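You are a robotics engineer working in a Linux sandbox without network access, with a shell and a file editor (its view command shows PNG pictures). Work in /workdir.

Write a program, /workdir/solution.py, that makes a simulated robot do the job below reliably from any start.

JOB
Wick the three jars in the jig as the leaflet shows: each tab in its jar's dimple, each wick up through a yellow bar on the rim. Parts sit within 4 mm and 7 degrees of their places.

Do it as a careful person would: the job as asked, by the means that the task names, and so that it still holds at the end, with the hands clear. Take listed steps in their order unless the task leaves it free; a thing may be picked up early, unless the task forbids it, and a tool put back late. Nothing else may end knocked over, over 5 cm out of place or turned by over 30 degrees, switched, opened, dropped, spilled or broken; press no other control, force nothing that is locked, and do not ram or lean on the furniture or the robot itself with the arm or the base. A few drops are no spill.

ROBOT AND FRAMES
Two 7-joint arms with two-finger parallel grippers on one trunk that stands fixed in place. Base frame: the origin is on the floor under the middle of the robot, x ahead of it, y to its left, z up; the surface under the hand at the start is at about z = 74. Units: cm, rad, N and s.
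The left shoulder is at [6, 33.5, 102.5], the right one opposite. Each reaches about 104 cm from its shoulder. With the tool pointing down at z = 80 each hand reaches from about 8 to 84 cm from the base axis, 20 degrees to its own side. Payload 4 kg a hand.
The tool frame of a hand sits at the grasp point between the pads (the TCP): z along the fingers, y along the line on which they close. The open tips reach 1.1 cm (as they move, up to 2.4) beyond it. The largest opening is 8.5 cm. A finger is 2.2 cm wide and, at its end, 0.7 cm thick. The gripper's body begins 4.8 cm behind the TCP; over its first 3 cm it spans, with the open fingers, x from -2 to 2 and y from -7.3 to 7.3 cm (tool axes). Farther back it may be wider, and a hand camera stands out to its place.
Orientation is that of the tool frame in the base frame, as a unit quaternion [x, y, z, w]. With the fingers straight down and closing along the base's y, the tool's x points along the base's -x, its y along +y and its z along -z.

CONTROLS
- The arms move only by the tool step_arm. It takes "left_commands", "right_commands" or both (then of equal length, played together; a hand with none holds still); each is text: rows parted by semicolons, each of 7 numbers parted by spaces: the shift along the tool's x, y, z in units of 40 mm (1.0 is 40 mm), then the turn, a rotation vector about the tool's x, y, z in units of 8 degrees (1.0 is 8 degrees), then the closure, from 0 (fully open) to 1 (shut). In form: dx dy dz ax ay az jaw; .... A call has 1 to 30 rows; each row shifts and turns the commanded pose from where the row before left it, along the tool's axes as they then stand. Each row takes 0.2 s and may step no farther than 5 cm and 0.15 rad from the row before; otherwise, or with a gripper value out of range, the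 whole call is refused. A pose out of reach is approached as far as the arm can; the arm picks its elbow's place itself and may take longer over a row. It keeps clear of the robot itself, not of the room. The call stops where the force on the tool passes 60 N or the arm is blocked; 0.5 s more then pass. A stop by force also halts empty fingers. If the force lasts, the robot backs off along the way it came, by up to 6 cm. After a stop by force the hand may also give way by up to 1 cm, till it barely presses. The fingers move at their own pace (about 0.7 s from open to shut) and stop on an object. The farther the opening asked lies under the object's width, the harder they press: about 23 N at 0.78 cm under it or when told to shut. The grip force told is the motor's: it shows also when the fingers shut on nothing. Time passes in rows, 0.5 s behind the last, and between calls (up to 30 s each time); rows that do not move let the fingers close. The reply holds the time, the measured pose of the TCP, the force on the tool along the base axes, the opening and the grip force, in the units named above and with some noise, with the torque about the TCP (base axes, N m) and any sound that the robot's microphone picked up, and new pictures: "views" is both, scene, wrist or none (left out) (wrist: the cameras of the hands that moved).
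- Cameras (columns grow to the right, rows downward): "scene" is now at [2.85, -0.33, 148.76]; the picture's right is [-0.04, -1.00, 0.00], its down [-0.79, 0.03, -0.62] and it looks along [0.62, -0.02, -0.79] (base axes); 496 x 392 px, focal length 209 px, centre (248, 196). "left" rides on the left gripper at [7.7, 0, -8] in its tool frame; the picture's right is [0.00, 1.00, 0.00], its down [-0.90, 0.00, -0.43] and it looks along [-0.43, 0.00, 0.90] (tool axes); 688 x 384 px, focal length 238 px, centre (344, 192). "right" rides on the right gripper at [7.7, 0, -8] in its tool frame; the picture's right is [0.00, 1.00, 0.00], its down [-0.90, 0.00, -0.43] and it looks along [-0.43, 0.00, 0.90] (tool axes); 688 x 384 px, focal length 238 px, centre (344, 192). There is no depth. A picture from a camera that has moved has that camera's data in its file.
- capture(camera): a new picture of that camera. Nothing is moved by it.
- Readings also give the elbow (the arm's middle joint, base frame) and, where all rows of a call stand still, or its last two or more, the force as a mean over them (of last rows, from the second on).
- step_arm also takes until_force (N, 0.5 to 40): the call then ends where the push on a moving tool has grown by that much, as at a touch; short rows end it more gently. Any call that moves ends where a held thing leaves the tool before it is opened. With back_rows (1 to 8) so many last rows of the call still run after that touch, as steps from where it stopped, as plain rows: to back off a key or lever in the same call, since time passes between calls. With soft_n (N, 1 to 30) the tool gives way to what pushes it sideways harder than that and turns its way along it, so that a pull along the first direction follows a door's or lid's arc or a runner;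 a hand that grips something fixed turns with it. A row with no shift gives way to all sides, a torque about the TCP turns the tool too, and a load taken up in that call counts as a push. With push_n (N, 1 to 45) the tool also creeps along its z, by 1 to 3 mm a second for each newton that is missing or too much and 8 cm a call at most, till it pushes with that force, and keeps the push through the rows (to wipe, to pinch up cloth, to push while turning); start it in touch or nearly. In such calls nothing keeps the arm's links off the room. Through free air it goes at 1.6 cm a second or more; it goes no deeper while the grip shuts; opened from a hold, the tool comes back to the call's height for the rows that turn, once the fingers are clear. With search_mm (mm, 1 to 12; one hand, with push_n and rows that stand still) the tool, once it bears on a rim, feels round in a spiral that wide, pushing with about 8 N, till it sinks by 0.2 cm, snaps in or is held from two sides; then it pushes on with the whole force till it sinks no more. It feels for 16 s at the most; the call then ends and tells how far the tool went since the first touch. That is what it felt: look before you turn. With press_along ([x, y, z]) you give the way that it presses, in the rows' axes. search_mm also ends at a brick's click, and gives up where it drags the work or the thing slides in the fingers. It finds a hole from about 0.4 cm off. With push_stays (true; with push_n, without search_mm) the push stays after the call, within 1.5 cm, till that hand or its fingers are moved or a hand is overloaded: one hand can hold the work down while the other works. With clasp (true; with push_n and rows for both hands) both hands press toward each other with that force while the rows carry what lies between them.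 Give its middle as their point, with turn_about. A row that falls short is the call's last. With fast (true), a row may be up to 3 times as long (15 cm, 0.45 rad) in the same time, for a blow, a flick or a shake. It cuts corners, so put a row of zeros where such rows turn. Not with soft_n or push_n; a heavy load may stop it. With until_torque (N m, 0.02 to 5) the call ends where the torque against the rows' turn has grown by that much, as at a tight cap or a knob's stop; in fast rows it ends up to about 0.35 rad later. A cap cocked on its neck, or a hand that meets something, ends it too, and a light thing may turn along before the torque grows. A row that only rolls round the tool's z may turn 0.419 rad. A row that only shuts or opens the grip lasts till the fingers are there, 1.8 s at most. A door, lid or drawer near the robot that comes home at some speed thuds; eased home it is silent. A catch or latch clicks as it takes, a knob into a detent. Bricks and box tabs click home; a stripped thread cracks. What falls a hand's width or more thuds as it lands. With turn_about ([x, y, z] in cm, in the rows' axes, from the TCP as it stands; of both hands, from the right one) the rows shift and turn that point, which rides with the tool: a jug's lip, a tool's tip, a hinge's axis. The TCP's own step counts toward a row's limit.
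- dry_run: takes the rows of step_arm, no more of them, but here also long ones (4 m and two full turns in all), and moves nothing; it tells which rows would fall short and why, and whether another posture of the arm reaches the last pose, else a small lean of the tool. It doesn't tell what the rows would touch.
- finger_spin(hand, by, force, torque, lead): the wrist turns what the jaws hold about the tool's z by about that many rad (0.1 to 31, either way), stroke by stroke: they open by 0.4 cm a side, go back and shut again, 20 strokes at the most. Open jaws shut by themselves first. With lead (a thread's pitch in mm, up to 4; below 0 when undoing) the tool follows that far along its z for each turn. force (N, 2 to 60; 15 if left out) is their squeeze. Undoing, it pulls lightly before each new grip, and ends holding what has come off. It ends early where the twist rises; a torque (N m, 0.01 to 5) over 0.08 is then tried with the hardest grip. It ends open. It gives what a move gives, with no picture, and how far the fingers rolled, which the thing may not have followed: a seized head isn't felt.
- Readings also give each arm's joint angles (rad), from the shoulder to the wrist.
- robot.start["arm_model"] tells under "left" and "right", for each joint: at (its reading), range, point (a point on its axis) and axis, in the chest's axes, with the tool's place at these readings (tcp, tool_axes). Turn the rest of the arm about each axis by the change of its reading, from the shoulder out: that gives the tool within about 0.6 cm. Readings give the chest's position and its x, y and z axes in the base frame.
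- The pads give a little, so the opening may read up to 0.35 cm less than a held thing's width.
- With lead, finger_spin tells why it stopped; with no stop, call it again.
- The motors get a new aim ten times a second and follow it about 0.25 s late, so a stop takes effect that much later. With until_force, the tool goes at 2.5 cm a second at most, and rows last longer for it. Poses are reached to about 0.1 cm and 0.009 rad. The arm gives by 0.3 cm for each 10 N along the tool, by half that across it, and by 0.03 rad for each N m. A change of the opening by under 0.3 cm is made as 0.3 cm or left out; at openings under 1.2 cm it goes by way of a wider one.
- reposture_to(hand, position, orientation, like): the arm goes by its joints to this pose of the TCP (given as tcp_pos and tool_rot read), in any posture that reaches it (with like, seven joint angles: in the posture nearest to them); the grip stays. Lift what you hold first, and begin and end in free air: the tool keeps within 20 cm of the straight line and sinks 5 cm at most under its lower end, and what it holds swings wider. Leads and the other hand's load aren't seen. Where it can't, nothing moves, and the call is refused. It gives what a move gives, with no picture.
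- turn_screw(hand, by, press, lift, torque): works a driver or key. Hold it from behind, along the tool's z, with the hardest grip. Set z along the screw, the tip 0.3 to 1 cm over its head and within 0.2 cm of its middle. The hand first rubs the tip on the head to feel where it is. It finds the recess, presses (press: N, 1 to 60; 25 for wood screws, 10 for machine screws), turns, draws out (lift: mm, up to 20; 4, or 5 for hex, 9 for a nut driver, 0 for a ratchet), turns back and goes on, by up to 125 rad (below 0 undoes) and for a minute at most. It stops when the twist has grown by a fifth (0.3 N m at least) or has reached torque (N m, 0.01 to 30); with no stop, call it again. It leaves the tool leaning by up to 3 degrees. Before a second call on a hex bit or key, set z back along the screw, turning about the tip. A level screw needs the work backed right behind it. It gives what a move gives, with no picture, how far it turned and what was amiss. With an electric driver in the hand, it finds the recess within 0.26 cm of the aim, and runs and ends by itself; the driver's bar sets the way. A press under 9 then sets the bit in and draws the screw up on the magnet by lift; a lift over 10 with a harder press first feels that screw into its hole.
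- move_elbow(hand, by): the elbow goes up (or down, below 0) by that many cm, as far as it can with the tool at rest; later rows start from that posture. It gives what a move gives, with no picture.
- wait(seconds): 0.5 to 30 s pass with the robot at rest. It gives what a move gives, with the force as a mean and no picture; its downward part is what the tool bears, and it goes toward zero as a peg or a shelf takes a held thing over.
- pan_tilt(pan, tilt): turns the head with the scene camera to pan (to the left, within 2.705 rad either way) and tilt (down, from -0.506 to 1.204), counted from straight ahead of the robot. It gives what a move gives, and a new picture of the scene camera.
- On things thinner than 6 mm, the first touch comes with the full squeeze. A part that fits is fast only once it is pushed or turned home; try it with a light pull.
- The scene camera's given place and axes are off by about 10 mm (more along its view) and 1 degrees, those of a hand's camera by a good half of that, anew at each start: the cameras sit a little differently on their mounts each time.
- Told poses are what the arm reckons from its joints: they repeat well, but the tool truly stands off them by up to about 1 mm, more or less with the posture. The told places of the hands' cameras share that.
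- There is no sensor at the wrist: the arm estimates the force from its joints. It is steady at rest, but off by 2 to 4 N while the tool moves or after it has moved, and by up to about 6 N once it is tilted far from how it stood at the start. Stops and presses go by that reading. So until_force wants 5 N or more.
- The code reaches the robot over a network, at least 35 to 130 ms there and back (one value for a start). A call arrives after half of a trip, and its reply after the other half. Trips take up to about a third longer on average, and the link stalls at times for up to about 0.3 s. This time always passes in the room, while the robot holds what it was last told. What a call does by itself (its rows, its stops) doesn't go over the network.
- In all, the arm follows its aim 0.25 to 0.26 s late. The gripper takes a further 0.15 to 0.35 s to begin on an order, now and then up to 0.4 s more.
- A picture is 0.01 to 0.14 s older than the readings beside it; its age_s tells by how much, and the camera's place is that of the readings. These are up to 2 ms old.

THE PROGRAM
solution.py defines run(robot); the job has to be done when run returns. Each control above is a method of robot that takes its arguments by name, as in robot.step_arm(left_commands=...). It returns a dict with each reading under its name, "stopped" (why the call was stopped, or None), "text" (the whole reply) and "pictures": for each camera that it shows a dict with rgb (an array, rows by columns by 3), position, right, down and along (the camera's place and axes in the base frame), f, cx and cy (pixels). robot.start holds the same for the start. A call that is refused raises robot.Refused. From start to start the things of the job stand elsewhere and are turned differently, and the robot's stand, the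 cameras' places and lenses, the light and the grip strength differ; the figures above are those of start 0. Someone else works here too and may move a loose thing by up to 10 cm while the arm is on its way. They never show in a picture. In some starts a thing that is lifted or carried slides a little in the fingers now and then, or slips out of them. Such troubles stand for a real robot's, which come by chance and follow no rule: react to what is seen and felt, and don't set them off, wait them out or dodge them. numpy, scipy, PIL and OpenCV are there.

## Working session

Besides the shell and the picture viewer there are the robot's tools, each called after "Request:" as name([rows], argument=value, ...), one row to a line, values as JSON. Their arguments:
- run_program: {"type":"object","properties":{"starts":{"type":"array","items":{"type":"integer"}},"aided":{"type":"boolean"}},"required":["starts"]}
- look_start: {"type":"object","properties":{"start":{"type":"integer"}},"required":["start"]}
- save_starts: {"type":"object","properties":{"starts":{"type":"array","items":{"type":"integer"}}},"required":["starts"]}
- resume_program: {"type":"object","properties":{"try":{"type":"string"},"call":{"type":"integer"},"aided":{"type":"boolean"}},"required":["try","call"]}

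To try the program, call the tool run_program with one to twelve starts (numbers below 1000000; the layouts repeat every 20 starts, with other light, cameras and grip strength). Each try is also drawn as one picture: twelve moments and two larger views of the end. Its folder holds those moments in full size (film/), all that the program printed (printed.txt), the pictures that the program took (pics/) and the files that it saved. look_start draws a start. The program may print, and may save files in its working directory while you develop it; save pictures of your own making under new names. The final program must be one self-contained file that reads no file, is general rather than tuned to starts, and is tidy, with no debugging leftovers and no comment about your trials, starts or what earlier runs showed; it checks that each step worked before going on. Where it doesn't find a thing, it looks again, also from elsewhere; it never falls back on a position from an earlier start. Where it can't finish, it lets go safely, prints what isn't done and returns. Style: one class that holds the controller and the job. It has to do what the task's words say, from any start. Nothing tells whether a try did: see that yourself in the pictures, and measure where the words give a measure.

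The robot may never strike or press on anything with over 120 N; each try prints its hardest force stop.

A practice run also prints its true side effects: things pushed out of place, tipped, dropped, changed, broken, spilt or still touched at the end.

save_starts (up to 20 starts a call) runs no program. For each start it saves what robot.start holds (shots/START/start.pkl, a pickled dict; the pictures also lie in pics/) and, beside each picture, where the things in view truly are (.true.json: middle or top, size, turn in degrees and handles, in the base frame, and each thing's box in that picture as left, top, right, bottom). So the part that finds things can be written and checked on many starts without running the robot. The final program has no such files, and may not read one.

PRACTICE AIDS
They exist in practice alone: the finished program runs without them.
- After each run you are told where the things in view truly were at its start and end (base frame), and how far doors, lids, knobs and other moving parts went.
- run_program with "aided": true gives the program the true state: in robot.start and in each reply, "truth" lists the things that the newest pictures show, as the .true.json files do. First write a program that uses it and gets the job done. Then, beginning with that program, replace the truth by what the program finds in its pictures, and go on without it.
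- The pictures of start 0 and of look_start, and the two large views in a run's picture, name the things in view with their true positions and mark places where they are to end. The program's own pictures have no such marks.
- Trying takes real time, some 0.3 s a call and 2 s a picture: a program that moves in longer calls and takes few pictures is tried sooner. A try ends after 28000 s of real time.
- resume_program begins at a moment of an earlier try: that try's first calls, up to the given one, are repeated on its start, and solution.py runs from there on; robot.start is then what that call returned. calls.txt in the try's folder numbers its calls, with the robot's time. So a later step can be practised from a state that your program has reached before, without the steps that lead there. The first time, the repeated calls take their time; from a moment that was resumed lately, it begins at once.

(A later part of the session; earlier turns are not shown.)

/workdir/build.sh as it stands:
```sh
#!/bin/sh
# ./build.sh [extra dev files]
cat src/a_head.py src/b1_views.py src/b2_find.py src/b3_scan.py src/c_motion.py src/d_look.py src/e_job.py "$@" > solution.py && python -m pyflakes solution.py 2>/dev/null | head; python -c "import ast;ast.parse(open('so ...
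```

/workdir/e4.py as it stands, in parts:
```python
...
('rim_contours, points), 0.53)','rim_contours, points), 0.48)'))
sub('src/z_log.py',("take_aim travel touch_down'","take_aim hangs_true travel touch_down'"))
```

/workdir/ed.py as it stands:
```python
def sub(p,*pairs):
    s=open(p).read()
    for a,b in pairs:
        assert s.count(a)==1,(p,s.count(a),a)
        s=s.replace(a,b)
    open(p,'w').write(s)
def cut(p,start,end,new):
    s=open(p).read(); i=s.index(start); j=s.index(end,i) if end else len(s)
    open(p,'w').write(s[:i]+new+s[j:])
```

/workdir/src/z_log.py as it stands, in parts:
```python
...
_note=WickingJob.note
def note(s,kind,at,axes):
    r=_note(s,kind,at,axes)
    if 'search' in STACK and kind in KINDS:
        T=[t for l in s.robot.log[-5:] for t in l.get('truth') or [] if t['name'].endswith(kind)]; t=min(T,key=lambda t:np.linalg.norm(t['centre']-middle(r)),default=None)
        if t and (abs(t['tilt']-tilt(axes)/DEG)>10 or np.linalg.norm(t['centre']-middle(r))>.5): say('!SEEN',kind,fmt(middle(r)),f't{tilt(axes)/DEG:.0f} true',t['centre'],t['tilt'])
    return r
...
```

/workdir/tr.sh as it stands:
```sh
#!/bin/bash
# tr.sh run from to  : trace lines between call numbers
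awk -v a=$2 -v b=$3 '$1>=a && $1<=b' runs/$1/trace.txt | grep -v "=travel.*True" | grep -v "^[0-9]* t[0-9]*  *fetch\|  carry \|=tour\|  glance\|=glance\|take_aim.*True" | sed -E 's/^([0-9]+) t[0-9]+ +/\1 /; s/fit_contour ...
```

Request:
run_program(starts=[5,12,15,117], aided=true)

```text
start 5: the program crashed; ended at 52 s after 17 calls; force stops 0; side effects: none; picture: runs/017_start5/film.png
truly, at the start (base frame, cm): jar jig middle [59.0, 4.3, 75.3], turned -177.0 degrees; candle jar middle [52.0, 31.8, 76.9], turned 149.0 degrees; tabbed wick middle [73.3, -20.0, 78.7], turned -90.0 degrees; centring bar middle [62.1, -17.5, 75.1], turned 153.0 degrees; candle jar middle [64.8, 29.8, 77.3], turned 77.0 degrees; tabbed wick middle [73.3, -27.0, 78.7], turned -90.0 degrees; centring bar middle [63.8, -27.0, 75.1], turned 3.0 degrees; candle jar middle [74.1, 30.1, 77.3], turned -89.0 degrees; tabbed wick middle [73.3, -34.0, 78.7], turned -90.0 degrees; centring bar middle [53.9, -27.3, 74.7], turned -132.0 degrees; wick tray middle [67.8, -27.0, 74.6], turned -90.0 degrees
truly, at the end (base frame, cm): jar jig middle [59.0, 4.3, 75.3], turned -177.0 degrees; candle jar middle [52.0, 31.8, 76.9], turned 149.0 degrees; tabbed wick middle [73.3, -20.0, 78.7], turned -90.0 degrees; centring bar middle [62.1, -17.5, 75.1], turned 153.0 degrees; candle jar middle [64.8, 29.8, 77.3], turned 77.0 degrees; tabbed wick middle [73.3, -27.0, 78.7], turned -90.0 degrees; centring bar middle [63.8, -27.0, 75.1], turned 3.0 degrees; candle jar middle [74.1, 30.1, 77.3], turned -89.0 degrees; tabbed wick middle [73.3, -34.0, 78.7], turned -90.0 degrees; centring bar middle [53.9, -27.3, 74.7], turned -132.0 degrees; wick tray middle [67.8, -27.0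, 74.6], turned -90.0 degrees; jar tray middle [69.1, 30.5, 74.6], turned -89.0 degrees
Not done: the jar at the far pocket.
Not done: the wick at the far pocket.
Not done: the bar at the far pocket.
Not done: the jar at the middle pocket.
Not done: the wick at the middle pocket.
Not done: the bar at the middle pocket.
Not done: the jar at the near pocket.
Not done: the wick at the near pocket.
Not done: the bar at the near pocket.
Traceback (most recent call last):
  File "solution.py", line 1727, in run
    try: _run(robot)
         ~~~~^^^^^^^
  File "solution.py", line 1654, in run
    job.work()
    ~~~~~~~~^^
  File "solution.py", line 1624, in work
    if not self.survey(hand):
           ~~~~~~~~~~~^^^^^^
  File "solution.py", line 1698, in g
    try: r=f(*a,**k)
           ~^^^^^^^^
  File "solution.py", line 1060, in survey
    self.scan(kind, views, centre)
    ~~~~~~~~~^^^^^^^^^^^^^^^^^^^^^
  File "solution.py", line 1698, in g
    try: r=f(*a,**k)
           ~^^^^^^^^
  File "solution.py", line 1171, in scan
    take(find_upright(views, wick_contours, points), 0.5)
    ~~~~^^^^^^^^^^^^^^^^^^^^^^^^^^^^^^^^^^^^^^^^^^^^^^^^^
  File "solution.py", line 1156, in take
    self.note(kind, part.at, part.axes, part.misses)
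    ~~~~~~~~~^^^^^^^^^^^^^^^^^^^^^^^^^^^^^^^^^^^^^^^
  File "solution.py", line 1698, in g
    try: r=f(*a,**k)
           ~^^^^^^^^
TypeError: note() takes 4 positional arguments but 5 were given

start 12: the program crashed; ended at 52 s after 17 calls; force stops 0; side effects: none; picture: runs/017_start12/film.png
truly, at the start (base frame, cm): jar jig middle [56.7, -6.0, 75.3], turned -32.0 degrees; candle jar middle [55.8, 28.0, 77.3], turned 149.0 degrees; tabbed wick middle [68.3, -25.0, 78.7], turned -90.0 degrees; centring bar middle [58.8, -25.5, 75.1], turned -5.0 degrees; candle jar middle [60.3, 36.2, 77.3], turned -96.0 degrees; tabbed wick middle [68.3, -32.0, 78.7], turned -90.0 degrees; centring bar middle [48.7, -31.5, 74.7], turned 65.0 degrees; candle jar middle [68.2, 29.3, 77.3], turned -96.0 degrees; tabbed wick middle [68.3, -39.0, 78.7], turned -90.0 degrees; centring bar middle [55.9, -33.0, 75.1], turned 93.0 degrees; wick tray middle [62.8, -32.0, 74.6], turned -90.0 degrees; jar tray middle [63.2, 30.3, 74.6], turned -96.0 degrees; wicking leaflet middle [89.9, 1.5, 87.3], turned -97.0 degrees
truly, at the end (base frame, cm): jar jig middle [56.7, -6.0, 75.3], turned -32.0 degrees; candle jar middle [55.8, 28.0, 77.3], turned 149.0 degrees; tabbed wick middle [68.3, -25.0, 78.7], turned -90.0 degrees; centring bar middle [58.8, -25.5, 75.1], turned -5.0 degrees; candle jar middle [60.3, 36.2, 77.3], turned -96.0 degrees; tabbed wick middle [68.3, -32.0, 78.7], turned -90.0 degrees; centring bar middle [48.7, -31.5, 74.7], turned 65.0 degrees; candle jar middle [68.2, 29.3, 77.3], turned -96.0 degrees; tabbed wick middle [68.3, -39.0, 78.7], turned -90.0 degrees; centring bar middle [55.9, -33.0, 75.1], turned 93.0 degrees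; wick tray middle [62.8, -32.0, 74.6], turned -90.0 degrees; jar tray middle [63.2, 30.3, 74.6], turned -96.0 degrees
Not done: the jar at the far pocket.
Not done: the wick at the far pocket.
Not done: the bar at the far pocket.
Not done: the jar at the middle pocket.
Not done: the wick at the middle pocket.
Not done: the bar at the middle pocket.
Not done: the jar at the near pocket.
Not done: the wick at the near pocket.
Not done: the bar at the near pocket.
Traceback (most recent call last):
  File "solution.py", line 1727, in run
    try: _run(robot)
         ~~~~^^^^^^^
  File "solution.py", line 1654, in run
    job.work()
    ~~~~~~~~^^
  File "solution.py", line 1624, in work
    if not self.survey(hand):
           ~~~~~~~~~~~^^^^^^
  File "solution.py", line 1698, in g
    try: r=f(*a,**k)
           ~^^^^^^^^
  File "solution.py", line 1060, in survey
    self.scan(kind, views, centre)
    ~~~~~~~~~^^^^^^^^^^^^^^^^^^^^^
  File "solution.py", line 1698, in g
    try: r=f(*a,**k)
           ~^^^^^^^^
  File "solution.py", line 1171, in scan
    take(find_upright(views, wick_contours, points), 0.5)
    ~~~~^^^^^^^^^^^^^^^^^^^^^^^^^^^^^^^^^^^^^^^^^^^^^^^^^
  File "solution.py", line 1156, in take
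    self.note(kind, part.at, part.axes, part.misses)
    ~~~~~~~~~^^^^^^^^^^^^^^^^^^^^^^^^^^^^^^^^^^^^^^^
  File "solution.py", line 1698, in g
    try: r=f(*a,**k)
           ~^^^^^^^^
TypeError: note() takes 4 positional arguments but 5 were given

start 15: the program crashed; ended at 53 s after 18 calls; force stops 0; side effects: none; picture: runs/017_start15/film.png
truly, at the start (base frame, cm): jar jig middle [56.5, -4.3, 75.3], turned -13.0 degrees; candle jar middle [44.6, 27.8, 76.9], turned 104.0 degrees; tabbed wick middle [63.2, -20.6, 78.7], turned -92.0 degrees; centring bar middle [53.7, -17.9, 75.1], turned -163.0 degrees; candle jar middle [54.6, 36.9, 77.3], turned -169.0 degrees; tabbed wick middle [62.9, -27.6, 78.7], turned -92.0 degrees; centring bar middle [50.2, -24.9, 75.1], turned -38.0 degrees; candle jar middle [63.5, 29.3, 77.3], turned -87.0 degrees; tabbed wick middle [62.7, -34.5, 78.7], turned -92.0 degrees; centring bar middle [53.3, -33.8, 75.1], turned 5.0 degrees; wick tray middle [57.4, -27.4, 74.6], turned -92.0 degrees; jar tray middle [58.5, 29.6, 74.6], turned -87.0 degrees
truly, at the end (base frame, cm): jar jig middle [56.5, -4.3, 75.3], turned -13.0 degrees; candle jar middle [44.6, 27.8, 76.9], turned 104.0 degrees; tabbed wick middle [63.2, -20.6, 78.7], turned -92.0 degrees; centring bar middle [53.7, -17.9, 75.1], turned -163.0 degrees; candle jar middle [54.6, 36.9, 77.3], turned -169.0 degrees; tabbed wick middle [62.9, -27.6, 78.7], turned -92.0 degrees; centring bar middle [50.2, -24.9, 75.1], turned -38.0 degrees; candle jar middle [63.5, 29.3, 77.3], turned -87.0 degrees; tabbed wick middle [62.7, -34.5, 78.7], turned -92.0 degrees; centring bar middle [53.3, -33.8, 75.1], turned 5.0 degrees; wick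 tray middle [57.4, -27.4, 74.6], turned -92.0 degrees; jar tray middle [58.5, 29.6, 74.6], turned -87.0 degrees
Not done: the jar at the far pocket.
Not done: the wick at the far pocket.
Not done: the bar at the far pocket.
Not done: the jar at the middle pocket.
Not done: the wick at the middle pocket.
Not done: the bar at the middle pocket.
Not done: the jar at the near pocket.
Not done: the wick at the near pocket.
Not done: the bar at the near pocket.
Traceback (most recent call last):
  File "solution.py", line 1727, in run
    try: _run(robot)
         ~~~~^^^^^^^
  File "solution.py", line 1654, in run
    job.work()
    ~~~~~~~~^^
  File "solution.py", line 1624, in work
    if not self.survey(hand):
           ~~~~~~~~~~~^^^^^^
  File "solution.py", line 1698, in g
    try: r=f(*a,**k)
           ~^^^^^^^^
  File "solution.py", line 1060, in survey
    self.scan(kind, views, centre)
    ~~~~~~~~~^^^^^^^^^^^^^^^^^^^^^
  File "solution.py", line 1698, in g
    try: r=f(*a,**k)
           ~^^^^^^^^
  File "solution.py", line 1171, in scan
    take(find_upright(views, wick_contours, points), 0.5)
    ~~~~^^^^^^^^^^^^^^^^^^^^^^^^^^^^^^^^^^^^^^^^^^^^^^^^^
  File "solution.py", line 1156, in take
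    self.note(kind, part.at, part.axes, part.misses)
    ~~~~~~~~~^^^^^^^^^^^^^^^^^^^^^^^^^^^^^^^^^^^^^^^
  File "solution.py", line 1698, in g
    try: r=f(*a,**k)
           ~^^^^^^^^
TypeError: note() takes 4 positional arguments but 5 were given

start 117: the program crashed; ended at 57 s after 17 calls; force stops 0; side effects: none; picture: runs/017_start117/film.png
truly, at the start (base frame, cm): jar jig middle [63.4, 14.3, 75.3], turned 30.0 degrees; candle jar middle [59.6, 39.1, 77.3], turned -90.0 degrees; tabbed wick middle [67.7, -9.1, 78.7], turned -85.0 degrees; centring bar middle [48.0, -10.0, 74.8], turned 92.0 degrees; candle jar middle [60.3, 50.6, 77.3], turned -90.0 degrees; tabbed wick middle [68.2, -16.0, 78.7], turned -85.0 degrees; centring bar middle [58.7, -16.8, 75.1], turned 8.0 degrees; candle jar middle [68.8, 44.6, 77.3], turned -90.0 degrees; tabbed wick middle [68.8, -23.0, 78.7], turned -85.0 degrees; centring bar middle [54.1, -23.4, 75.1], turned 83.0 degrees; wick tray middle [62.7, -16.5, 74.6], turned -85.0 degrees; jar tray middle [63.8, 45.1, 74.6], turned -90.0 degrees
truly, at the end (base frame, cm): jar jig middle [63.4, 14.3, 75.3], turned 30.0 degrees; candle jar middle [59.6, 39.1, 77.3], turned -90.0 degrees; tabbed wick middle [67.7, -9.1, 78.7], turned -85.0 degrees; centring bar middle [48.0, -10.0, 74.8], turned 92.0 degrees; candle jar middle [60.3, 50.6, 77.3], turned -90.0 degrees; tabbed wick middle [68.2, -16.0, 78.7], turned -85.0 degrees; centring bar middle [58.7, -16.8, 75.1], turned 8.0 degrees; candle jar middle [68.8, 44.6, 77.3], turned -90.0 degrees; tabbed wick middle [68.8, -23.0, 78.7], turned -85.0 degrees; centring bar middle [54.1, -23.4, 75.1], turned 83.0 degrees; jar tray middle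 [63.8, 45.1, 74.6], turned -90.0 degrees; wick tray middle [62.7, -16.5, 74.6], turned -85.0 degrees
Not done: the jar at the far pocket.
Not done: the wick at the far pocket.
Not done: the bar at the far pocket.
Not done: the jar at the middle pocket.
Not done: the wick at the middle pocket.
Not done: the bar at the middle pocket.
Not done: the jar at the near pocket.
Not done: the wick at the near pocket.
Not done: the bar at the near pocket.
Traceback (most recent call last):
  File "solution.py", line 1727, in run
    try: _run(robot)
         ~~~~^^^^^^^
  File "solution.py", line 1654, in run
    job.work()
    ~~~~~~~~^^
  File "solution.py", line 1624, in work
    if not self.survey(hand):
           ~~~~~~~~~~~^^^^^^
  File "solution.py", line 1698, in g
    try: r=f(*a,**k)
           ~^^^^^^^^
  File "solution.py", line 1060, in survey
    self.scan(kind, views, centre)
    ~~~~~~~~~^^^^^^^^^^^^^^^^^^^^^
  File "solution.py", line 1698, in g
    try: r=f(*a,**k)
           ~^^^^^^^^
  File "solution.py", line 1171, in scan
    take(find_upright(views, wick_contours, points), 0.5)
    ~~~~^^^^^^^^^^^^^^^^^^^^^^^^^^^^^^^^^^^^^^^^^^^^^^^^^
  File "solution.py", line 1156, in take
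    self.note(kind, part.at, part.axes, part.misses)
    ~~~~~~~~~^^^^^^^^^^^^^^^^^^^^^^^^^^^^^^^^^^^^^^^
  File "solution.py", line 1698, in g
    try: r=f(*a,**k)
           ~^^^^^^^^
TypeError: note() takes 4 positional arguments but 5 were given
```

```bash
cd /workdir && python - <<'EOF'
from ed import *
sub('src/z_log.py',('def note(s,kind,at,axes):\n    r=_note(s,kind,at,axes)','def note(s,kind,at,axes,*a):\n    r=_note(s,kind,at,axes,*a)'))
EOF
rm -rf runs/017_*; ./build.sh src/z_log.py
```

```text
1728 solution.py
```

Request:
run_program(starts=[5,12], aided=true)

```text
start 5: the program ran to its end; ended at 547 s after 352 calls; force stops 0; side effects: none; picture: runs/018_start5/film.png
truly, at the start (base frame, cm): jar jig middle [59.0, 4.3, 75.3], turned -177.0 degrees; candle jar middle [52.0, 31.8, 76.9], turned 149.0 degrees; tabbed wick middle [73.3, -20.0, 78.7], turned -90.0 degrees; centring bar middle [62.1, -17.5, 75.1], turned 153.0 degrees; candle jar middle [64.8, 29.8, 77.3], turned 77.0 degrees; tabbed wick middle [73.3, -27.0, 78.7], turned -90.0 degrees; centring bar middle [63.8, -27.0, 75.1], turned 3.0 degrees; candle jar middle [74.1, 30.1, 77.3], turned -89.0 degrees; tabbed wick middle [73.3, -34.0, 78.7], turned -90.0 degrees; centring bar middle [53.9, -27.3, 74.7], turned -132.0 degrees; wick tray middle [67.8, -27.0, 74.6], turned -90.0 degrees
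truly, at the end (base frame, cm): jar jig middle [59.0, 4.3, 75.3], turned -177.0 degrees; candle jar middle [50.6, 3.9, 78.1], turned 86.0 degrees; tabbed wick middle [50.5, 3.9, 80.1], turned -78.0 degrees; centring bar middle [50.5, 3.9, 81.3], turned 93.0 degrees; candle jar middle [59.0, 4.4, 78.1], turned 50.0 degrees; tabbed wick middle [67.5, 4.7, 80.1], turned -58.0 degrees; centring bar middle [67.4, 4.7, 81.3], turned 93.0 degrees; candle jar middle [67.5, 4.8, 78.1], turned -118.0 degrees; tabbed wick middle [59.0, 4.4, 80.1], turned -57.0 degrees; centring bar middle [59.1, 4.3, 81.3], turned -87.0 degrees; wick tray middle [67.8, -27.0, 74.6], turned -90.0 degrees; jar tray middle [69.1, 30.5, 74.6], turned -89.0 degrees
120 t198 =fetch False

start 12: the program ran to its end; ended at 581 s after 382 calls; force stops 0; side effects: none; picture: runs/018_start12/film.png
truly, at the start (base frame, cm): jar jig middle [56.7, -6.0, 75.3], turned -32.0 degrees; candle jar middle [55.8, 28.0, 77.3], turned 149.0 degrees; tabbed wick middle [68.3, -25.0, 78.7], turned -90.0 degrees; centring bar middle [58.8, -25.5, 75.1], turned -5.0 degrees; candle jar middle [60.3, 36.2, 77.3], turned -96.0 degrees; tabbed wick middle [68.3, -32.0, 78.7], turned -90.0 degrees; centring bar middle [48.7, -31.5, 74.7], turned 65.0 degrees; candle jar middle [68.2, 29.3, 77.3], turned -96.0 degrees; tabbed wick middle [68.3, -39.0, 78.7], turned -90.0 degrees; centring bar middle [55.9, -33.0, 75.1], turned 93.0 degrees; wick tray middle [62.8, -32.0, 74.6], turned -90.0 degrees; jar tray middle [63.2, 30.3, 74.6], turned -96.0 degrees; wicking leaflet middle [89.9, 1.5, 87.3], turned -97.0 degrees
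truly, at the end (base frame, cm): jar jig middle [56.7, -6.0, 75.3], turned -32.0 degrees; candle jar middle [63.9, -10.4, 78.1], turned 97.0 degrees; tabbed wick middle [56.7, -5.9, 80.1], turned -64.0 degrees; centring bar middle [49.7, -1.4, 81.3], turned 58.0 degrees; candle jar middle [49.5, -1.4, 78.1], turned -158.0 degrees; tabbed wick middle [49.6, -1.4, 80.1], turned -62.0 degrees; centring bar middle [56.7, -5.9, 81.3], turned 58.0 degrees; candle jar middle [56.8, -5.9, 78.1], turned -132.0 degrees; centring bar middle [63.9, -10.5, 81.3], turned 59.0 degrees; wick tray middle [62.8, -32.0, 74.6], turned -90.0 degrees; jar tray middle [63.2, 30.3, 74.6], turned -96.0 degrees
58 t130 =hangs_true R False
58 t130 put_down
```

```bash
cd /workdir && python ok.py '018_*'; python t31.py '018_*' | cut -c1-400; ./tr.sh 018_start12 46 85 150 | grep -v "=fc"
```

```text
018_start12 jar xy0.14 z0.0 t0 | wick xy0.14 z0.0 t1 | bar xy0.23 z0.0 t0 y1 | 
018_start5 jar xy0.10 z0.0 t0 | wick xy0.10 z0.0 t1 | bar xy0.10 z0.0 t0 y0 | 
018_start12 jar46 5s:0.1/0.1/0 7s:0.2/0.1/0 9s:0.1/0.0/0 11s:0.1/0.0/0 13s:-2.2/0.2/0
018_start5 bar323 8s:-0.2/0.1/3 11s:-0.3/0.1/3 12s:-0.2/0.1/3 16s:-0.2/0.1/3
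48 =fetch True
50 =hangs_true R True
52 =hangs_true R True
54 =hangs_true R True
56 =hangs_true R True
58 !=hangs_true R False
58 !put_down
64 search left jar [52.96 11.98 79.16]
64 tour left [52.96 11.98 74.00]
76 scan jar #5 [52.96 11.98 74.00]
76 =find_upright ([68.11 29.23 74.40] 0.78) ([52.98 11.95 74.00] 0.63) ([62.08 30.01 74.40] 0.37) ([66.76 20.28 74.40] 0.36) ([55.33 19.76 74.40] 0.36
76 =note jar jar[52.98 11.95 74.00]t0y0
76 =carry False
76 =tackle False
76 inspect left
76 tour left [56.74 -6.03 74.00] #3
83 =inspect True
83 tackle jar slot1
83 =plan_seating left jar[52.98 11.95 74.00]t0y0 slot1 plan(w5.6 A0 l25 B-32 l25 to[63.98 -10.52 75.20] c0.0/0.8)
```

Request:
run_program(starts=[15,117,105,112], aided=true)

```text
start 15: the program ran to its end; ended at 561 s after 366 calls; force stops 0; side effects: none; picture: runs/019_start15/film.png
truly, at the start (base frame, cm): jar jig middle [56.5, -4.3, 75.3], turned -13.0 degrees; candle jar middle [44.6, 27.8, 76.9], turned 104.0 degrees; tabbed wick middle [63.2, -20.6, 78.7], turned -92.0 degrees; centring bar middle [53.7, -17.9, 75.1], turned -163.0 degrees; candle jar middle [54.6, 36.9, 77.3], turned -169.0 degrees; tabbed wick middle [62.9, -27.6, 78.7], turned -92.0 degrees; centring bar middle [50.2, -24.9, 75.1], turned -38.0 degrees; candle jar middle [63.5, 29.3, 77.3], turned -87.0 degrees; tabbed wick middle [62.7, -34.5, 78.7], turned -92.0 degrees; centring bar middle [53.3, -33.8, 75.1], turned 5.0 degrees; wick tray middle [57.4, -27.4, 74.6], turned -92.0 degrees; jar tray middle [58.5, 29.6, 74.6], turned -87.0 degrees
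truly, at the end (base frame, cm): jar jig middle [56.5, -4.3, 75.3], turned -13.0 degrees; candle jar middle [48.2, -2.4, 78.1], turned 32.0 degrees; tabbed wick middle [48.2, -2.4, 80.1], turned -78.0 degrees; centring bar middle [48.3, -2.4, 81.3], turned -103.0 degrees; candle jar middle [56.6, -4.3, 78.1], turned 118.0 degrees; tabbed wick middle [56.7, -4.4, 80.1], turned -93.0 degrees; centring bar middle [56.8, -4.5, 81.3], turned -103.0 degrees; candle jar middle [64.8, -6.2, 78.1], turned -130.0 degrees; tabbed wick middle [64.8, -6.2, 80.1], turned -45.0 degrees; centring bar middle [64.7, -6.2, 81.3], turned 77.0 degrees; wick tray middle [57.4, -27.4, 74.6], turned -92.0 degrees; jar tray middle [58.5, 29.6, 74.6], turned -87.0 degrees
311 t461 =fetch False

start 117: the program ran to its end; ended at 617 s after 368 calls; force stops 0; side effects: none; picture: runs/019_start117/film.png
truly, at the start (base frame, cm): jar jig middle [63.4, 14.3, 75.3], turned 30.0 degrees; candle jar middle [59.6, 39.1, 77.3], turned -90.0 degrees; tabbed wick middle [67.7, -9.1, 78.7], turned -85.0 degrees; centring bar middle [48.0, -10.0, 74.8], turned 92.0 degrees; candle jar middle [60.3, 50.6, 77.3], turned -90.0 degrees; tabbed wick middle [68.2, -16.0, 78.7], turned -85.0 degrees; centring bar middle [58.7, -16.8, 75.1], turned 8.0 degrees; candle jar middle [68.8, 44.6, 77.3], turned -90.0 degrees; tabbed wick middle [68.8, -23.0, 78.7], turned -85.0 degrees; centring bar middle [54.1, -23.4, 75.1], turned 83.0 degrees; wick tray middle [62.7, -16.5, 74.6], turned -85.0 degrees; jar tray middle [63.8, 45.1, 74.6], turned -90.0 degrees
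truly, at the end (base frame, cm): jar jig middle [63.4, 14.3, 75.3], turned 30.0 degrees; candle jar middle [56.1, 10.1, 78.1], turned -120.0 degrees; centring bar middle [56.0, 10.0, 81.3], turned 119.0 degrees; candle jar middle [70.9, 18.5, 78.1], turned -151.0 degrees; tabbed wick middle [63.4, 14.3, 80.1], turned -55.0 degrees; centring bar middle [70.8, 18.4, 81.3], turned 120.0 degrees; candle jar middle [63.4, 14.4, 78.1], turned -117.0 degrees; centring bar middle [63.4, 14.4, 81.3], turned -60.0 degrees; jar tray middle [63.8, 45.1, 74.6], turned -90.0 degrees; wick tray middle [62.7, -16.5, 74.6], turned -85.0 degrees
301 t482 righting bar[48.75 -9.95 74.80]t90y92 plan(w7.4 A-178 l-45 B-151 l45 to[45 -20 74]

start 105: the program ran to its end; ended at 496 s after 327 calls; force stops 0; side effects: none; picture: runs/019_start105/film.png
truly, at the start (base frame, cm): jar jig middle [59.0, 4.3, 75.3], turned -177.0 degrees; candle jar middle [52.0, 31.8, 76.9], turned 149.0 degrees; tabbed wick middle [73.3, -20.0, 78.7], turned -90.0 degrees; centring bar middle [62.1, -17.5, 75.1], turned 153.0 degrees; candle jar middle [64.8, 29.8, 77.3], turned 77.0 degrees; tabbed wick middle [73.3, -27.0, 78.7], turned -90.0 degrees; centring bar middle [63.8, -27.0, 75.1], turned 3.0 degrees; candle jar middle [74.1, 30.1, 77.3], turned -89.0 degrees; tabbed wick middle [73.3, -34.0, 78.7], turned -90.0 degrees; centring bar middle [53.9, -27.3, 74.7], turned -132.0 degrees; wick tray middle [67.8, -27.0, 74.6], turned -90.0 degrees
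truly, at the end (base frame, cm): jar jig middle [59.0, 4.3, 75.3], turned -177.0 degrees; candle jar middle [50.5, 3.9, 78.1], turned 92.0 degrees; tabbed wick middle [50.4, 3.9, 80.1], turned -57.0 degrees; centring bar middle [50.4, 4.0, 81.3], turned 93.0 degrees; candle jar middle [59.0, 4.4, 78.1], turned 50.0 degrees; tabbed wick middle [67.5, 4.7, 80.1], turned -57.0 degrees; centring bar middle [67.5, 4.7, 81.3], turned 93.0 degrees; candle jar middle [67.5, 4.8, 78.1], turned -116.0 degrees; tabbed wick middle [59.0, 4.4, 80.1], turned -57.0 degrees; centring bar middle [59.0, 4.4, 81.3], turned -86.0 degrees; wick tray middle [67.8, -27.0, 74.6], turned -90.0 degrees; jar tray middle [69.1, 30.5, 74.6], turned -89.0 degrees

start 112: the program ran to its end; ended at 524 s after 371 calls; force stops 0; side effects: none; picture: runs/019_start112/film.png
truly, at the start (base frame, cm): jar jig middle [56.7, -6.0, 75.3], turned -32.0 degrees; candle jar middle [55.8, 28.0, 77.3], turned 149.0 degrees; tabbed wick middle [68.3, -25.0, 78.7], turned -90.0 degrees; centring bar middle [58.8, -25.5, 75.1], turned -5.0 degrees; candle jar middle [60.3, 36.2, 77.3], turned -96.0 degrees; tabbed wick middle [68.3, -32.0, 78.7], turned -90.0 degrees; centring bar middle [48.7, -31.5, 74.7], turned 65.0 degrees; candle jar middle [68.2, 29.3, 77.3], turned -96.0 degrees; tabbed wick middle [68.3, -39.0, 78.7], turned -90.0 degrees; centring bar middle [55.9, -33.0, 75.1], turned 93.0 degrees; wick tray middle [62.8, -32.0, 74.6], turned -90.0 degrees; jar tray middle [63.2, 30.3, 74.6], turned -96.0 degrees
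truly, at the end (base frame, cm): jar jig middle [56.7, -6.0, 75.3], turned -32.0 degrees; candle jar middle [64.0, -10.4, 78.1], turned 88.0 degrees; tabbed wick middle [49.6, -1.5, 80.1], turned -62.0 degrees; centring bar middle [49.6, -1.5, 81.3], turned 58.0 degrees; candle jar middle [49.6, -1.4, 78.1], turned -157.0 degrees; tabbed wick middle [56.8, -5.9, 80.1], turned -62.0 degrees; centring bar middle [56.8, -5.8, 81.3], turned 58.0 degrees; candle jar middle [56.7, -5.9, 78.1], turned -130.0 degrees; centring bar middle [64.1, -10.4, 81.3], turned 58.0 degrees; wick tray middle [62.8, -32.0, 74.6], turned -90.0 degrees; jar tray middle [63.2, 30.3, 74.6], turned -96.0 degrees
```

```bash
cd /workdir && python ok.py '019_*'; ./build.sh src/z_log.py src/z_drop.py
```

```text
019_start105 jar xy0.10 z0.0 t0 | wick xy0.12 z0.0 t0 | bar xy0.18 z0.0 t0 y1 | 
019_start112 jar xy0.14 z0.0 t0 | wick xy0.22 z0.0 t0 | bar xy0.22 z0.0 t0 y0 | 
019_start117 jar xy0.15 z0.0 t0 | wick xy0.15 z0.0 t0 | bar xy0.15 z0.0 t0 y1 | 
019_start15 jar xy0.10 z0.0 t0 | wick xy0.22 z0.0 t1 | bar xy0.36 z0.0 t0 y0 | 
1756 solution.py
```

Request:
run_program(starts=[100,101,117,107,109,111], aided=true)

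```text
start 100: the program ran to its end; ended at 687 s after 401 calls; force stops 0; side effects: none; picture: runs/020_start100/film.png
truly, at the start (base frame, cm): jar jig middle [64.1, 0.6, 75.3], turned 162.0 degrees; candle jar middle [59.8, 25.3, 77.3], turned 175.0 degrees; tabbed wick middle [68.3, -25.0, 78.7], turned -90.0 degrees; centring bar middle [45.2, -25.6, 74.7], turned -111.0 degrees; candle jar middle [59.9, 34.3, 77.3], turned -96.0 degrees; tabbed wick middle [68.3, -32.0, 78.7], turned -90.0 degrees; centring bar middle [58.8, -32.0, 75.1], turned 3.0 degrees; candle jar middle [67.7, 27.5, 77.3], turned -96.0 degrees; tabbed wick middle [68.3, -39.0, 78.7], turned -90.0 degrees; centring bar middle [58.8, -38.5, 75.1], turned 7.0 degrees; wick tray middle [62.8, -32.0, 74.6], turned -90.0 degrees; jar tray middle [62.8, 28.5, 74.6], turned -96.0 degrees
truly, at the end (base frame, cm): jar jig middle [64.1, 0.6, 75.3], turned 162.0 degrees; candle jar middle [64.1, 0.7, 78.1], turned 126.0 degrees; tabbed wick middle [56.1, 3.2, 80.1], turned -48.0 degrees; centring bar middle [56.0, 3.2, 81.3], turned -108.0 degrees; candle jar middle [56.1, 3.2, 78.1], turned -133.0 degrees; tabbed wick middle [64.0, 0.6, 80.1], turned -63.0 degrees; centring bar middle [64.1, 0.6, 81.3], turned 72.0 degrees; candle jar middle [72.2, -1.9, 78.1], turned -143.0 degrees; tabbed wick middle [72.2, -2.0, 80.1], turned -48.0 degrees; centring bar middle [64.5, -5.7, 74.7], turned 159.0 degrees; wick tray middle [62.8, -32.0, 74.6], turned -90.0 degrees; jar tray middle [62.8, 28.5, 74.6], turned -96.0 degrees
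144 t246 DROP jar [56.07 3.19 82.41] 0
220 t377 DROP wick [65.03 -13.53 85.06] 0
362 t612 DROP bar [71.73 -1.76 87.38] 0
Not done: the bar at the far pocket.

start 101: the program ran to its end; ended at 1093 s after 610 calls; force stops 0; side effects: none; picture: runs/020_start101/film.png
truly, at the start (base frame, cm): jar jig middle [62.2, -9.3, 75.3], turned -36.0 degrees; candle jar middle [59.5, 17.1, 77.3], turned -94.0 degrees; tabbed wick middle [68.3, -30.0, 78.7], turned -90.0 degrees; centring bar middle [46.9, -28.1, 74.7], turned 67.0 degrees; candle jar middle [57.9, 25.5, 77.3], turned -50.0 degrees; tabbed wick middle [68.3, -37.0, 78.7], turned -90.0 degrees; centring bar middle [58.8, -37.0, 75.1], turned 3.0 degrees; candle jar middle [69.0, 22.0, 77.3], turned -94.0 degrees; tabbed wick middle [68.3, -44.0, 78.7], turned -90.0 degrees; centring bar middle [58.8, -43.5, 75.1], turned 7.0 degrees; wick tray middle [62.8, -37.0, 74.6], turned -90.0 degrees; jar tray middle [64.1, 22.8, 74.6], turned -94.0 degrees
truly, at the end (base frame, cm): jar jig middle [62.2, -9.3, 75.3], turned -36.0 degrees; candle jar middle [69.1, -14.2, 78.1], turned 171.0 degrees; tabbed wick middle [55.3, -4.2, 80.1], turned -66.0 degrees; centring bar middle [69.1, -14.1, 81.3], turned -126.0 degrees; candle jar middle [55.4, -4.3, 78.1], turned -86.0 degrees; centring bar middle [55.4, -4.2, 81.3], turned 54.0 degrees; candle jar middle [62.3, -9.2, 78.1], turned -148.0 degrees; centring bar middle [62.2, -9.3, 81.3], turned 55.0 degrees; wick tray middle [62.8, -37.0, 74.6], turned -90.0 degrees; jar tray middle [64.1, 22.8, 74.6], turned -94.0 degrees
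101 t180 DROP jar [65.35 5.05 81.15] 0
243 t379 DROP wick [63.98 -20.26 85.11] 0
262 t415 SEEN wick [64.81 -20.13 75.87] t74 true [64.7, -19.2, 76.0] 75
295 t466 righting wick[65.59 -24.20 74.70]t74y101 plan(w0.3 A-88 l27 B-36 l-45 to[49 -16 74]
301 t478 =fetch False
314 t508 SEEN wick [65 -20.17 75.85] t74 true [64.9, -19.1, 76.1] 75
321 t523 righting wick[65.94 -24.20 74.68]t74y103 plan(w0.3 A-86 l27 B-36 l-45 to[41 -24 74]
394 t666 DROP bar [55.47 -4.46 87.47] 0
415 t722 SEEN bar [56.06 -19.50 74.75] t180 true [55.2, -20.5, 74.8] 180
476 t805 shifting bar[56.06 -19.50 75.50]t180y48 plan(w1.6 A-132 l15 B-135 l15 to[45 -24 74]
509 t883 righting bar[43.81 -25.18 75.50]t180y45 plan(w7.4 A135 l-45 B144 l45 to[45 -24 74]
542 t964 righting bar[45.77 -24.27 74.80]t90y-120 plan(w7.4 A150 l-45 B144 l45 to[45 -24 74]

start 117: the program ran to its end; ended at 917 s after 516 calls; force stops 0; side effects: none; picture: runs/020_start117/film.png
truly, at the start (base frame, cm): jar jig middle [63.4, 14.3, 75.3], turned 30.0 degrees; candle jar middle [59.6, 39.1, 77.3], turned -90.0 degrees; tabbed wick middle [67.7, -9.1, 78.7], turned -85.0 degrees; centring bar middle [48.0, -10.0, 74.8], turned 92.0 degrees; candle jar middle [60.3, 50.6, 77.3], turned -90.0 degrees; tabbed wick middle [68.2, -16.0, 78.7], turned -85.0 degrees; centring bar middle [58.7, -16.8, 75.1], turned 8.0 degrees; candle jar middle [68.8, 44.6, 77.3], turned -90.0 degrees; tabbed wick middle [68.8, -23.0, 78.7], turned -85.0 degrees; centring bar middle [54.1, -23.4, 75.1], turned 83.0 degrees; wick tray middle [62.7, -16.5, 74.6], turned -85.0 degrees; jar tray middle [63.8, 45.1, 74.6], turned -90.0 degrees
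truly, at the end (base frame, cm): jar jig middle [63.4, 14.3, 75.3], turned 30.0 degrees; candle jar middle [56.1, 10.1, 78.1], turned -120.0 degrees; centring bar middle [55.9, 10.0, 81.3], turned 119.0 degrees; candle jar middle [63.5, 14.3, 78.1], turned -120.0 degrees; tabbed wick middle [63.5, 14.3, 80.1], turned -55.0 degrees; centring bar middle [70.9, 18.4, 81.3], turned 120.0 degrees; candle jar middle [70.9, 18.5, 78.1], turned 173.0 degrees; centring bar middle [63.4, 14.2, 81.3], turned -61.0 degrees; jar tray middle [63.8, 45.1, 74.6], turned -90.0 degrees; wick tray middle [62.7, -16.5, 74.6], turned -85.0 degrees
105 t194 DROP jar [64.61 20.70 82.49] 0
173 t306 righting left jar[63.53 24.23 76.98]t90y120 plan(w5.6 A-60 l45 B-151 l-45 to[53 24 74]
309 t543 DROP wick [58.85 -0.28 85.04] 0
397 t690 DROP bar [59.28 -2.79 78.99] 0
449 t784 righting bar[48.78 -9.98 74.80]t90y92 plan(w7.4 A-178 l-45 B-151 l45 to[45 -20 74]

start 107: the program ran to its end; ended at 998 s after 574 calls; force stops 0; side effects: none; picture: runs/020_start107/film.png
truly, at the start (base frame, cm): jar jig middle [57.3, 11.8, 75.3], turned -15.0 degrees; candle jar middle [59.7, 32.9, 77.3], turned 64.0 degrees; tabbed wick middle [69.8, -15.9, 78.7], turned -97.0 degrees; centring bar middle [57.9, -15.7, 75.1], turned -132.0 degrees; candle jar middle [60.0, 42.4, 77.3], turned 63.0 degrees; tabbed wick middle [69.0, -22.8, 78.7], turned -97.0 degrees; centring bar middle [58.8, -23.9, 75.1], turned -21.0 degrees; candle jar middle [71.4, 34.4, 77.3], turned -88.0 degrees; tabbed wick middle [68.1, -29.8, 78.7], turned -97.0 degrees; centring bar middle [58.8, -28.1, 75.1], turned 0.0 degrees; wick tray middle [63.5, -22.2, 74.6], turned -97.0 degrees; jar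 tray middle [66.4, 34.7, 74.6], turned -88.0 degrees
truly, at the end (base frame, cm): jar jig middle [57.3, 11.8, 75.3], turned -15.0 degrees; candle jar middle [65.5, 9.6, 78.1], turned 19.0 degrees; tabbed wick middle [57.4, 11.8, 80.1], turned -53.0 degrees; centring bar middle [49.0, 14.0, 81.3], turned -105.0 degrees; candle jar middle [57.4, 11.8, 78.1], turned 33.0 degrees; centring bar middle [65.5, 9.6, 81.3], turned 75.0 degrees; candle jar middle [49.1, 14.0, 78.1], turned -133.0 degrees; centring bar middle [57.3, 11.7, 81.3], turned 75.0 degrees; wick tray middle [63.5, -22.2, 74.6], turned -97.0 degrees; jar tray middle [66.3, 34.7, 74.6], turned -88.0 degrees
137 t229 DROP jar [58.48 25.93 81.11] 0
264 t427 DROP wick [65.46 -4.27 85.09] 0
282 t459 SEEN wick [67.21 -5.72 74.63] t96 true [67.3, -5.1, 74.5] 96
289 t474 shifting wick[66.70 -9.96 75.10]t96y-97 plan(w0.3 A83 l25 B135 l25 to[53 0 74]
323 t552 righting wick[55.62 -2.67 75.22]t97y-45 plan(w0.3 A-45 l42 B-45 l-55 to[41 4 74]
420 t710 DROP bar [58 -7.09 78.80] 0
472 t794 shifting bar[57.96 -12.30 75.20]t90y-162 plan(w1.6 A18 l15 B-135 l15 to[49 -4 74]
506 t868 righting bar[49.47 -4.59 74.80]t90y-135 plan(w7.4 A135 l-45 B-15 l45 to[49 -4 74]

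start 109: the program ran to its end; ended at 743 s after 454 calls; force stops 0; side effects: none; picture: runs/020_start109/film.png
truly, at the start (base frame, cm): jar jig middle [61.0, 0.4, 75.3], turned 9.0 degrees; candle jar middle [57.6, 32.5, 77.3], turned -31.0 degrees; tabbed wick middle [68.3, -15.0, 78.7], turned -90.0 degrees; centring bar middle [57.6, -17.0, 75.1], turned 5.0 degrees; candle jar middle [60.8, 42.2, 77.3], turned -157.0 degrees; tabbed wick middle [68.3, -22.0, 78.7], turned -90.0 degrees; centring bar middle [58.8, -22.0, 75.1], turned 3.0 degrees; candle jar middle [68.3, 31.2, 77.3], turned -107.0 degrees; tabbed wick middle [68.3, -29.0, 78.7], turned -90.0 degrees; centring bar middle [47.1, -22.9, 74.7], turned -55.0 degrees; wick tray middle [62.8, -22.0, 74.6], turned -90.0 degrees; jar tray middle [63.7, 33.1, 74.6], turned -107.0 degrees; wicking leaflet middle [90.4, 9.6, 87.3], turned -90.0 degrees
truly, at the end (base frame, cm): jar jig middle [61.0, 0.4, 75.3], turned 9.0 degrees; candle jar middle [52.6, -0.9, 78.1], turned -90.0 degrees; tabbed wick middle [69.5, 1.7, 80.1], turned -53.0 degrees; centring bar middle [64.6, -7.2, 74.8], turned 22.0 degrees; candle jar middle [69.4, 1.8, 78.1], turned 152.0 degrees; tabbed wick middle [61.1, 0.4, 80.1], turned -51.0 degrees; centring bar middle [69.4, 1.7, 81.3], turned 99.0 degrees; candle jar middle [61.1, 0.4, 78.1], turned -158.0 degrees; tabbed wick middle [52.5, -0.9, 80.1], turned -52.0 degrees; centring bar middle [61.0, 0.3, 81.3], turned -81.0 degrees; wick tray middle [62.8, -22.0, 74.6], turned -90.0 degrees; jar tray middle [63.7, 33.1, 74.6], turned -107.0 degrees
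57 t132 DROP jar [55.38 17.43 81.10] 0
225 t364 DROP wick [68.21 1.51 90.78] 0
338 t546 DROP bar [67.02 -1.98 87.38] 0
364 t595 =wick_is_seated slot-1 False
432 t698 =wick_is_seated slot-1 False
446 t728 =wick_is_seated slot-1 False
Not done: the bar at the near pocket.

start 111: the program ran to its end; ended at 882 s after 492 calls; force stops 0; side effects: none; picture: runs/020_start111/film.png
truly, at the start (base frame, cm): jar jig middle [63.9, 11.8, 75.3], turned -162.0 degrees; candle jar middle [48.1, 33.9, 76.9], turned 123.0 degrees; tabbed wick middle [68.3, -15.0, 78.7], turned -90.0 degrees; centring bar middle [58.8, -15.5, 75.1], turned -5.0 degrees; candle jar middle [59.7, 32.9, 77.3], turned -93.0 degrees; tabbed wick middle [68.3, -22.0, 78.7], turned -90.0 degrees; centring bar middle [58.8, -22.0, 75.1], turned 3.0 degrees; candle jar middle [68.4, 37.6, 77.3], turned -93.0 degrees; tabbed wick middle [68.3, -29.0, 78.7], turned -90.0 degrees; centring bar middle [45.1, -19.9, 74.7], turned -115.0 degrees; jar tray middle [63.4, 38.3, 74.6], turned -93.0 degrees; wick tray middle [62.8, -22.0, 74.6], turned -90.0 degrees
truly, at the end (base frame, cm): jar jig middle [63.9, 11.8, 75.3], turned -162.0 degrees; candle jar middle [72.0, 14.5, 78.1], turned 23.0 degrees; tabbed wick middle [72.1, 14.5, 80.1], turned -42.0 degrees; centring bar middle [72.0, 14.5, 81.3], turned 109.0 degrees; candle jar middle [55.8, 9.1, 78.1], turned -134.0 degrees; tabbed wick middle [64.0, 11.9, 80.1], turned -27.0 degrees; centring bar middle [55.9, 9.1, 81.3], turned -72.0 degrees; candle jar middle [64.0, 11.8, 78.1], turned -134.0 degrees; tabbed wick middle [55.8, 9.1, 80.1], turned -41.0 degrees; centring bar middle [64.0, 11.8, 81.3], turned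 -72.0 degrees; jar tray middle [63.4, 38.3, 74.6], turned -93.0 degrees; wick tray middle [62.8, -22.0, 74.6], turned -90.0 degrees
118 t212 =fetch False
228 t396 DROP wick [65.11 -4.93 85.13] 0
340 t578 DROP bar [61.01 -7.33 78.27] 0
392 t667 shifting bar[61.02 -14.11 75.20]t90y28 plan(w7.4 A118 l25 B135 l25 to[37 -8 74]
425 t756 righting bar[36.43 -7.39 74.80]t90y-135 plan(w7.4 A-45 l-45 B-162 l45 to[37 -8 74]
```

```bash
cd /workdir && ./tr.sh 020_start100 362 401 170 | grep -v "=fc\|=fit_bar" | head -40; ./tr.sh 020_start109 338 454 170 | grep -v "=fit_bar" | head -90
```

```text
362 !DROP bar [71.73 -1.76 87.38] 0
365 put_down
368 search right bar [72.00 -1.83 89.08]
368 tour right [72.00 -1.83 74.00]
379 scan bar #4 [72.00 -1.83 74.00]
379 =find_bars ([64.47 -5.72 74.00] <t0.0y159.7> 0.81) ([63.69 2.81 80.90] <t107.5y-54.1> 0.36) ([56.05 6.42 80.34] <t87.4y-7.9> 0.35) ([63.72 0.68 79.83] <t94.2y-45.4> 0
379 =note bar bar[64.47 -5.72 74.00]t0y160
379 =carry False
379 =tackle False
379 inspect right
379 tour right [64.00 0.65 74.00] #3
386 =wick_is_seated slot1 True
386 =bar_is_seated slot0 True
386 =bar_is_seated slot-1 True
386 =inspect True
386 tackle bar slot1
386 =plan_seating right bar[64.47 -5.72 74.00]t0y160 slot1 None
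386 =plan_righting right bar[64.47 -5.72 74.00]t0y160 None
386 =plan_shifting right bar[64.47 -5.72 74.00]t0y160 None
386 =tackle False
386 inspect right
386 tour right [64.03 0.65 74.00] #3
393 =wick_is_seated slot1 True
393 =bar_is_seated slot0 True
393 =bar_is_seated slot-1 True
393 =inspect True
393 tackle bar slot1
393 =plan_seating right bar[64.47 -5.72 74.00]t0y160 slot1 None
393 =plan_righting right bar[64.47 -5.72 74.00]t0y160 None
393 =plan_shifting right bar[64.47 -5.72 74.00]t0y160 None
393 =tackle False
393 inspect right
393 tour right [64.03 0.64 74.00] #3
400 =wick_is_seated slot1 True
400 =bar_is_seated slot0 True
400 =bar_is_seated slot-1 True
400 =inspect True
338 !DROP bar [67.02 -1.98 87.38] 0
341 put_down
344 search right bar [67.37 -1.74 89.13]
344 tour right [67.37 -1.74 74.00]
357 scan bar #5 [67.37 -1.74 74.00]
357 =find_bars ([64.96 -7.98 74.80] <t90.0y-157.8> 0.92) ([58.91 -20.81 76.16] <t107.8y3.8> 0.78) ([50.25 -17.50 79.90] <t101.2y16.6> 0.57) ([85.78 5.92 78.42] <t60.3y-14
357 =note bar bar[64.96 -7.98 74.80]t90y-158
357 =carry False
357 =tackle False
357 inspect right
357 tour right [61.08 0.35 74.00] #3
364 =fc ([61.08 0.37 74.00] <t0.0y8.8> 0.62)
364 =fc ([69.44 1.69 75.20] <t0.3y-51.5> 0.61)
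364 =fc ([69.52 1.64 75.80] <t0.5y-0.0> 0.63)
364 =wick_is_seated slot1 True
364 =fc ([61.09 0.28 75.20] <t0.1y-51.1> 0.59)
364 =fc ([61.10 0.29 75.80] <t0.5y0.0> 0.66)
364 =wick_is_seated slot0 True
364 =fc ([52.81 -1.00 75.20] <t0.2y-21.3> 0.64)
364 =fc ([52.68 -0.92 75.80] <t1.6y0.0> 0.56)
364 !=wick_is_seated slot-1 False
364 tour right [52.68 -0.93 75.20] #3
371 =fc ([52.73 -1.02 75.20] <t0.2y-21.3> 0.56)
371 =fc ([52.70 -0.94 75.80] <t0.9y-0.0> 0.63)
371 =wick_is_seated slot-1 True
371 =inspect True
371 tackle bar slot1
371 =plan_seating right bar[64.96 -7.98 74.80]t90y-158 slot1 None
371 =plan_seating right bar[58.86 -22.10 74.40]t0y2 slot1 plan(w7.4 A-88 l25 B9 l25 to[69.44 1.69 80.50] c0.5/1.6)
379 =fetch True
384 lower_into slot1
385 =fc ([61.13 0.42 74.00] <t0.0y8.8> 0.70)
385 =hangs_true R True
386 bring [69.49 1.74 85.10] -> [69.49 1.74 85.10] 6 True
387 =fc ([61.17 0.40 74.00] <t0.0y8.8> 0.70)
387 =hangs_true R True
388 bring [69.52 1.73 81.80] -> [69.52 1.73 81.80] 6 True
389 =fc ([61.18 0.39 74.00] <t0.0y8.8> 0.72)
389 =hangs_true R True
390 bring [69.54 1.71 81.80] -> [69.54 1.71 81.80]  True
391 bring [69.54 1.71 79.50] -> [69.61 1.67 80.51] 6 True
391 =touch_down 0.01
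391 =lower_into True
398 =fc ([61.17 0.34 74.00] <t0.0y8.7> 0.65)
398 =fc ([69.55 1.64 75.20] <t0.3y-51.5> 0.57)
398 =fc ([69.58 1.62 75.79] 0.89)
398 =bar_is_seated slot1 True
398 =carry True
398 =tackle True
398 tackle bar slot0
398 =plan_seating right bar[64.96 -7.98 74.80]t90y-158 slot0 None
398 =plan_seating right bar[47.17 -22.96 74.00]t0y125 slot0 plan(w7.4 A35 l15 B9 l15 to[61.18 0.26 80.50] c0.4/1.9)
406 =fetch True
411 lower_into slot0
412 =fc ([61.14 0.38 74.00] <t0.0y8.7> 0.63)
412 =hangs_true R True
413 bring [61.15 0.29 85.10] -> [61.15 0.29 85.10] 6 True
414 =fc ([61.14 0.38 74.00] <t0.0y8.8> 0.63)
414 =hangs_true R True
415 bring [61.15 0.29 81.80] -> [61.15 0.29 81.80] 6 True
416 =fc ([61.12 0.38 74.00] <t0.0y8.7> 0.65)
416 =hangs_true R True
417 bring [61.13 0.29 81.80] -> [61.13 0.29 81.80]  True
418 bring [61.13 0.29 79.50] -> [61.14 0.30 80.56] 6 True
418 =touch_down 0.06
418 =lower_into True
425 =fc ([61.11 0.36 74.00] <t0.0y8.8> 0.66)
425 =fc ([61.20 0.36 75.20] <t0.1y-51.1> 0.58)
425 =fc ([61.14 0.29 75.87] 0.90)
425 =bar_is_seated slot0 True
425 =carry True
425 =tackle True
425 tackle bar slot-1
425 =plan_seating right bar[64.96 -7.98 74.80]t90y-158 slot-1 None
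425 =plan_righting right bar[64.96 -7.98 74.80]t90y-158 None
425 =plan_shifting right bar[64.96 -7.98 74.80]t90y-158 None
425 =tackle False
425 inspect right
425 tour right [61.11 0.36 74.00] #3
432 =fc ([61.12 0.38 74.00] <t0.0y8.7> 0.59)
432 =fc ([69.46 1.60 75.20] <t0.3y-51.5> 0.55)
432 =fc ([69.52 1.64 75.79] 0.74)
432 =bar_is_seated slot1 True
432 =fc ([61.18 0.28 75.20] <t0.1y-51.1> 0.56)
432 =fc ([61.09 0.30 75.94] 0.81)
432 =bar_is_seated slot0 True
432 =fc ([52.84 -0.98 75.20] <t0.2y-21.4> 0.63)
432 =fc ([52.72 -0.90 75.80] <t1.5y0.0> 0.56)
432 !=wick_is_seated slot-1 False
432 tour right [52.72 -0.90 75.20] #3
```

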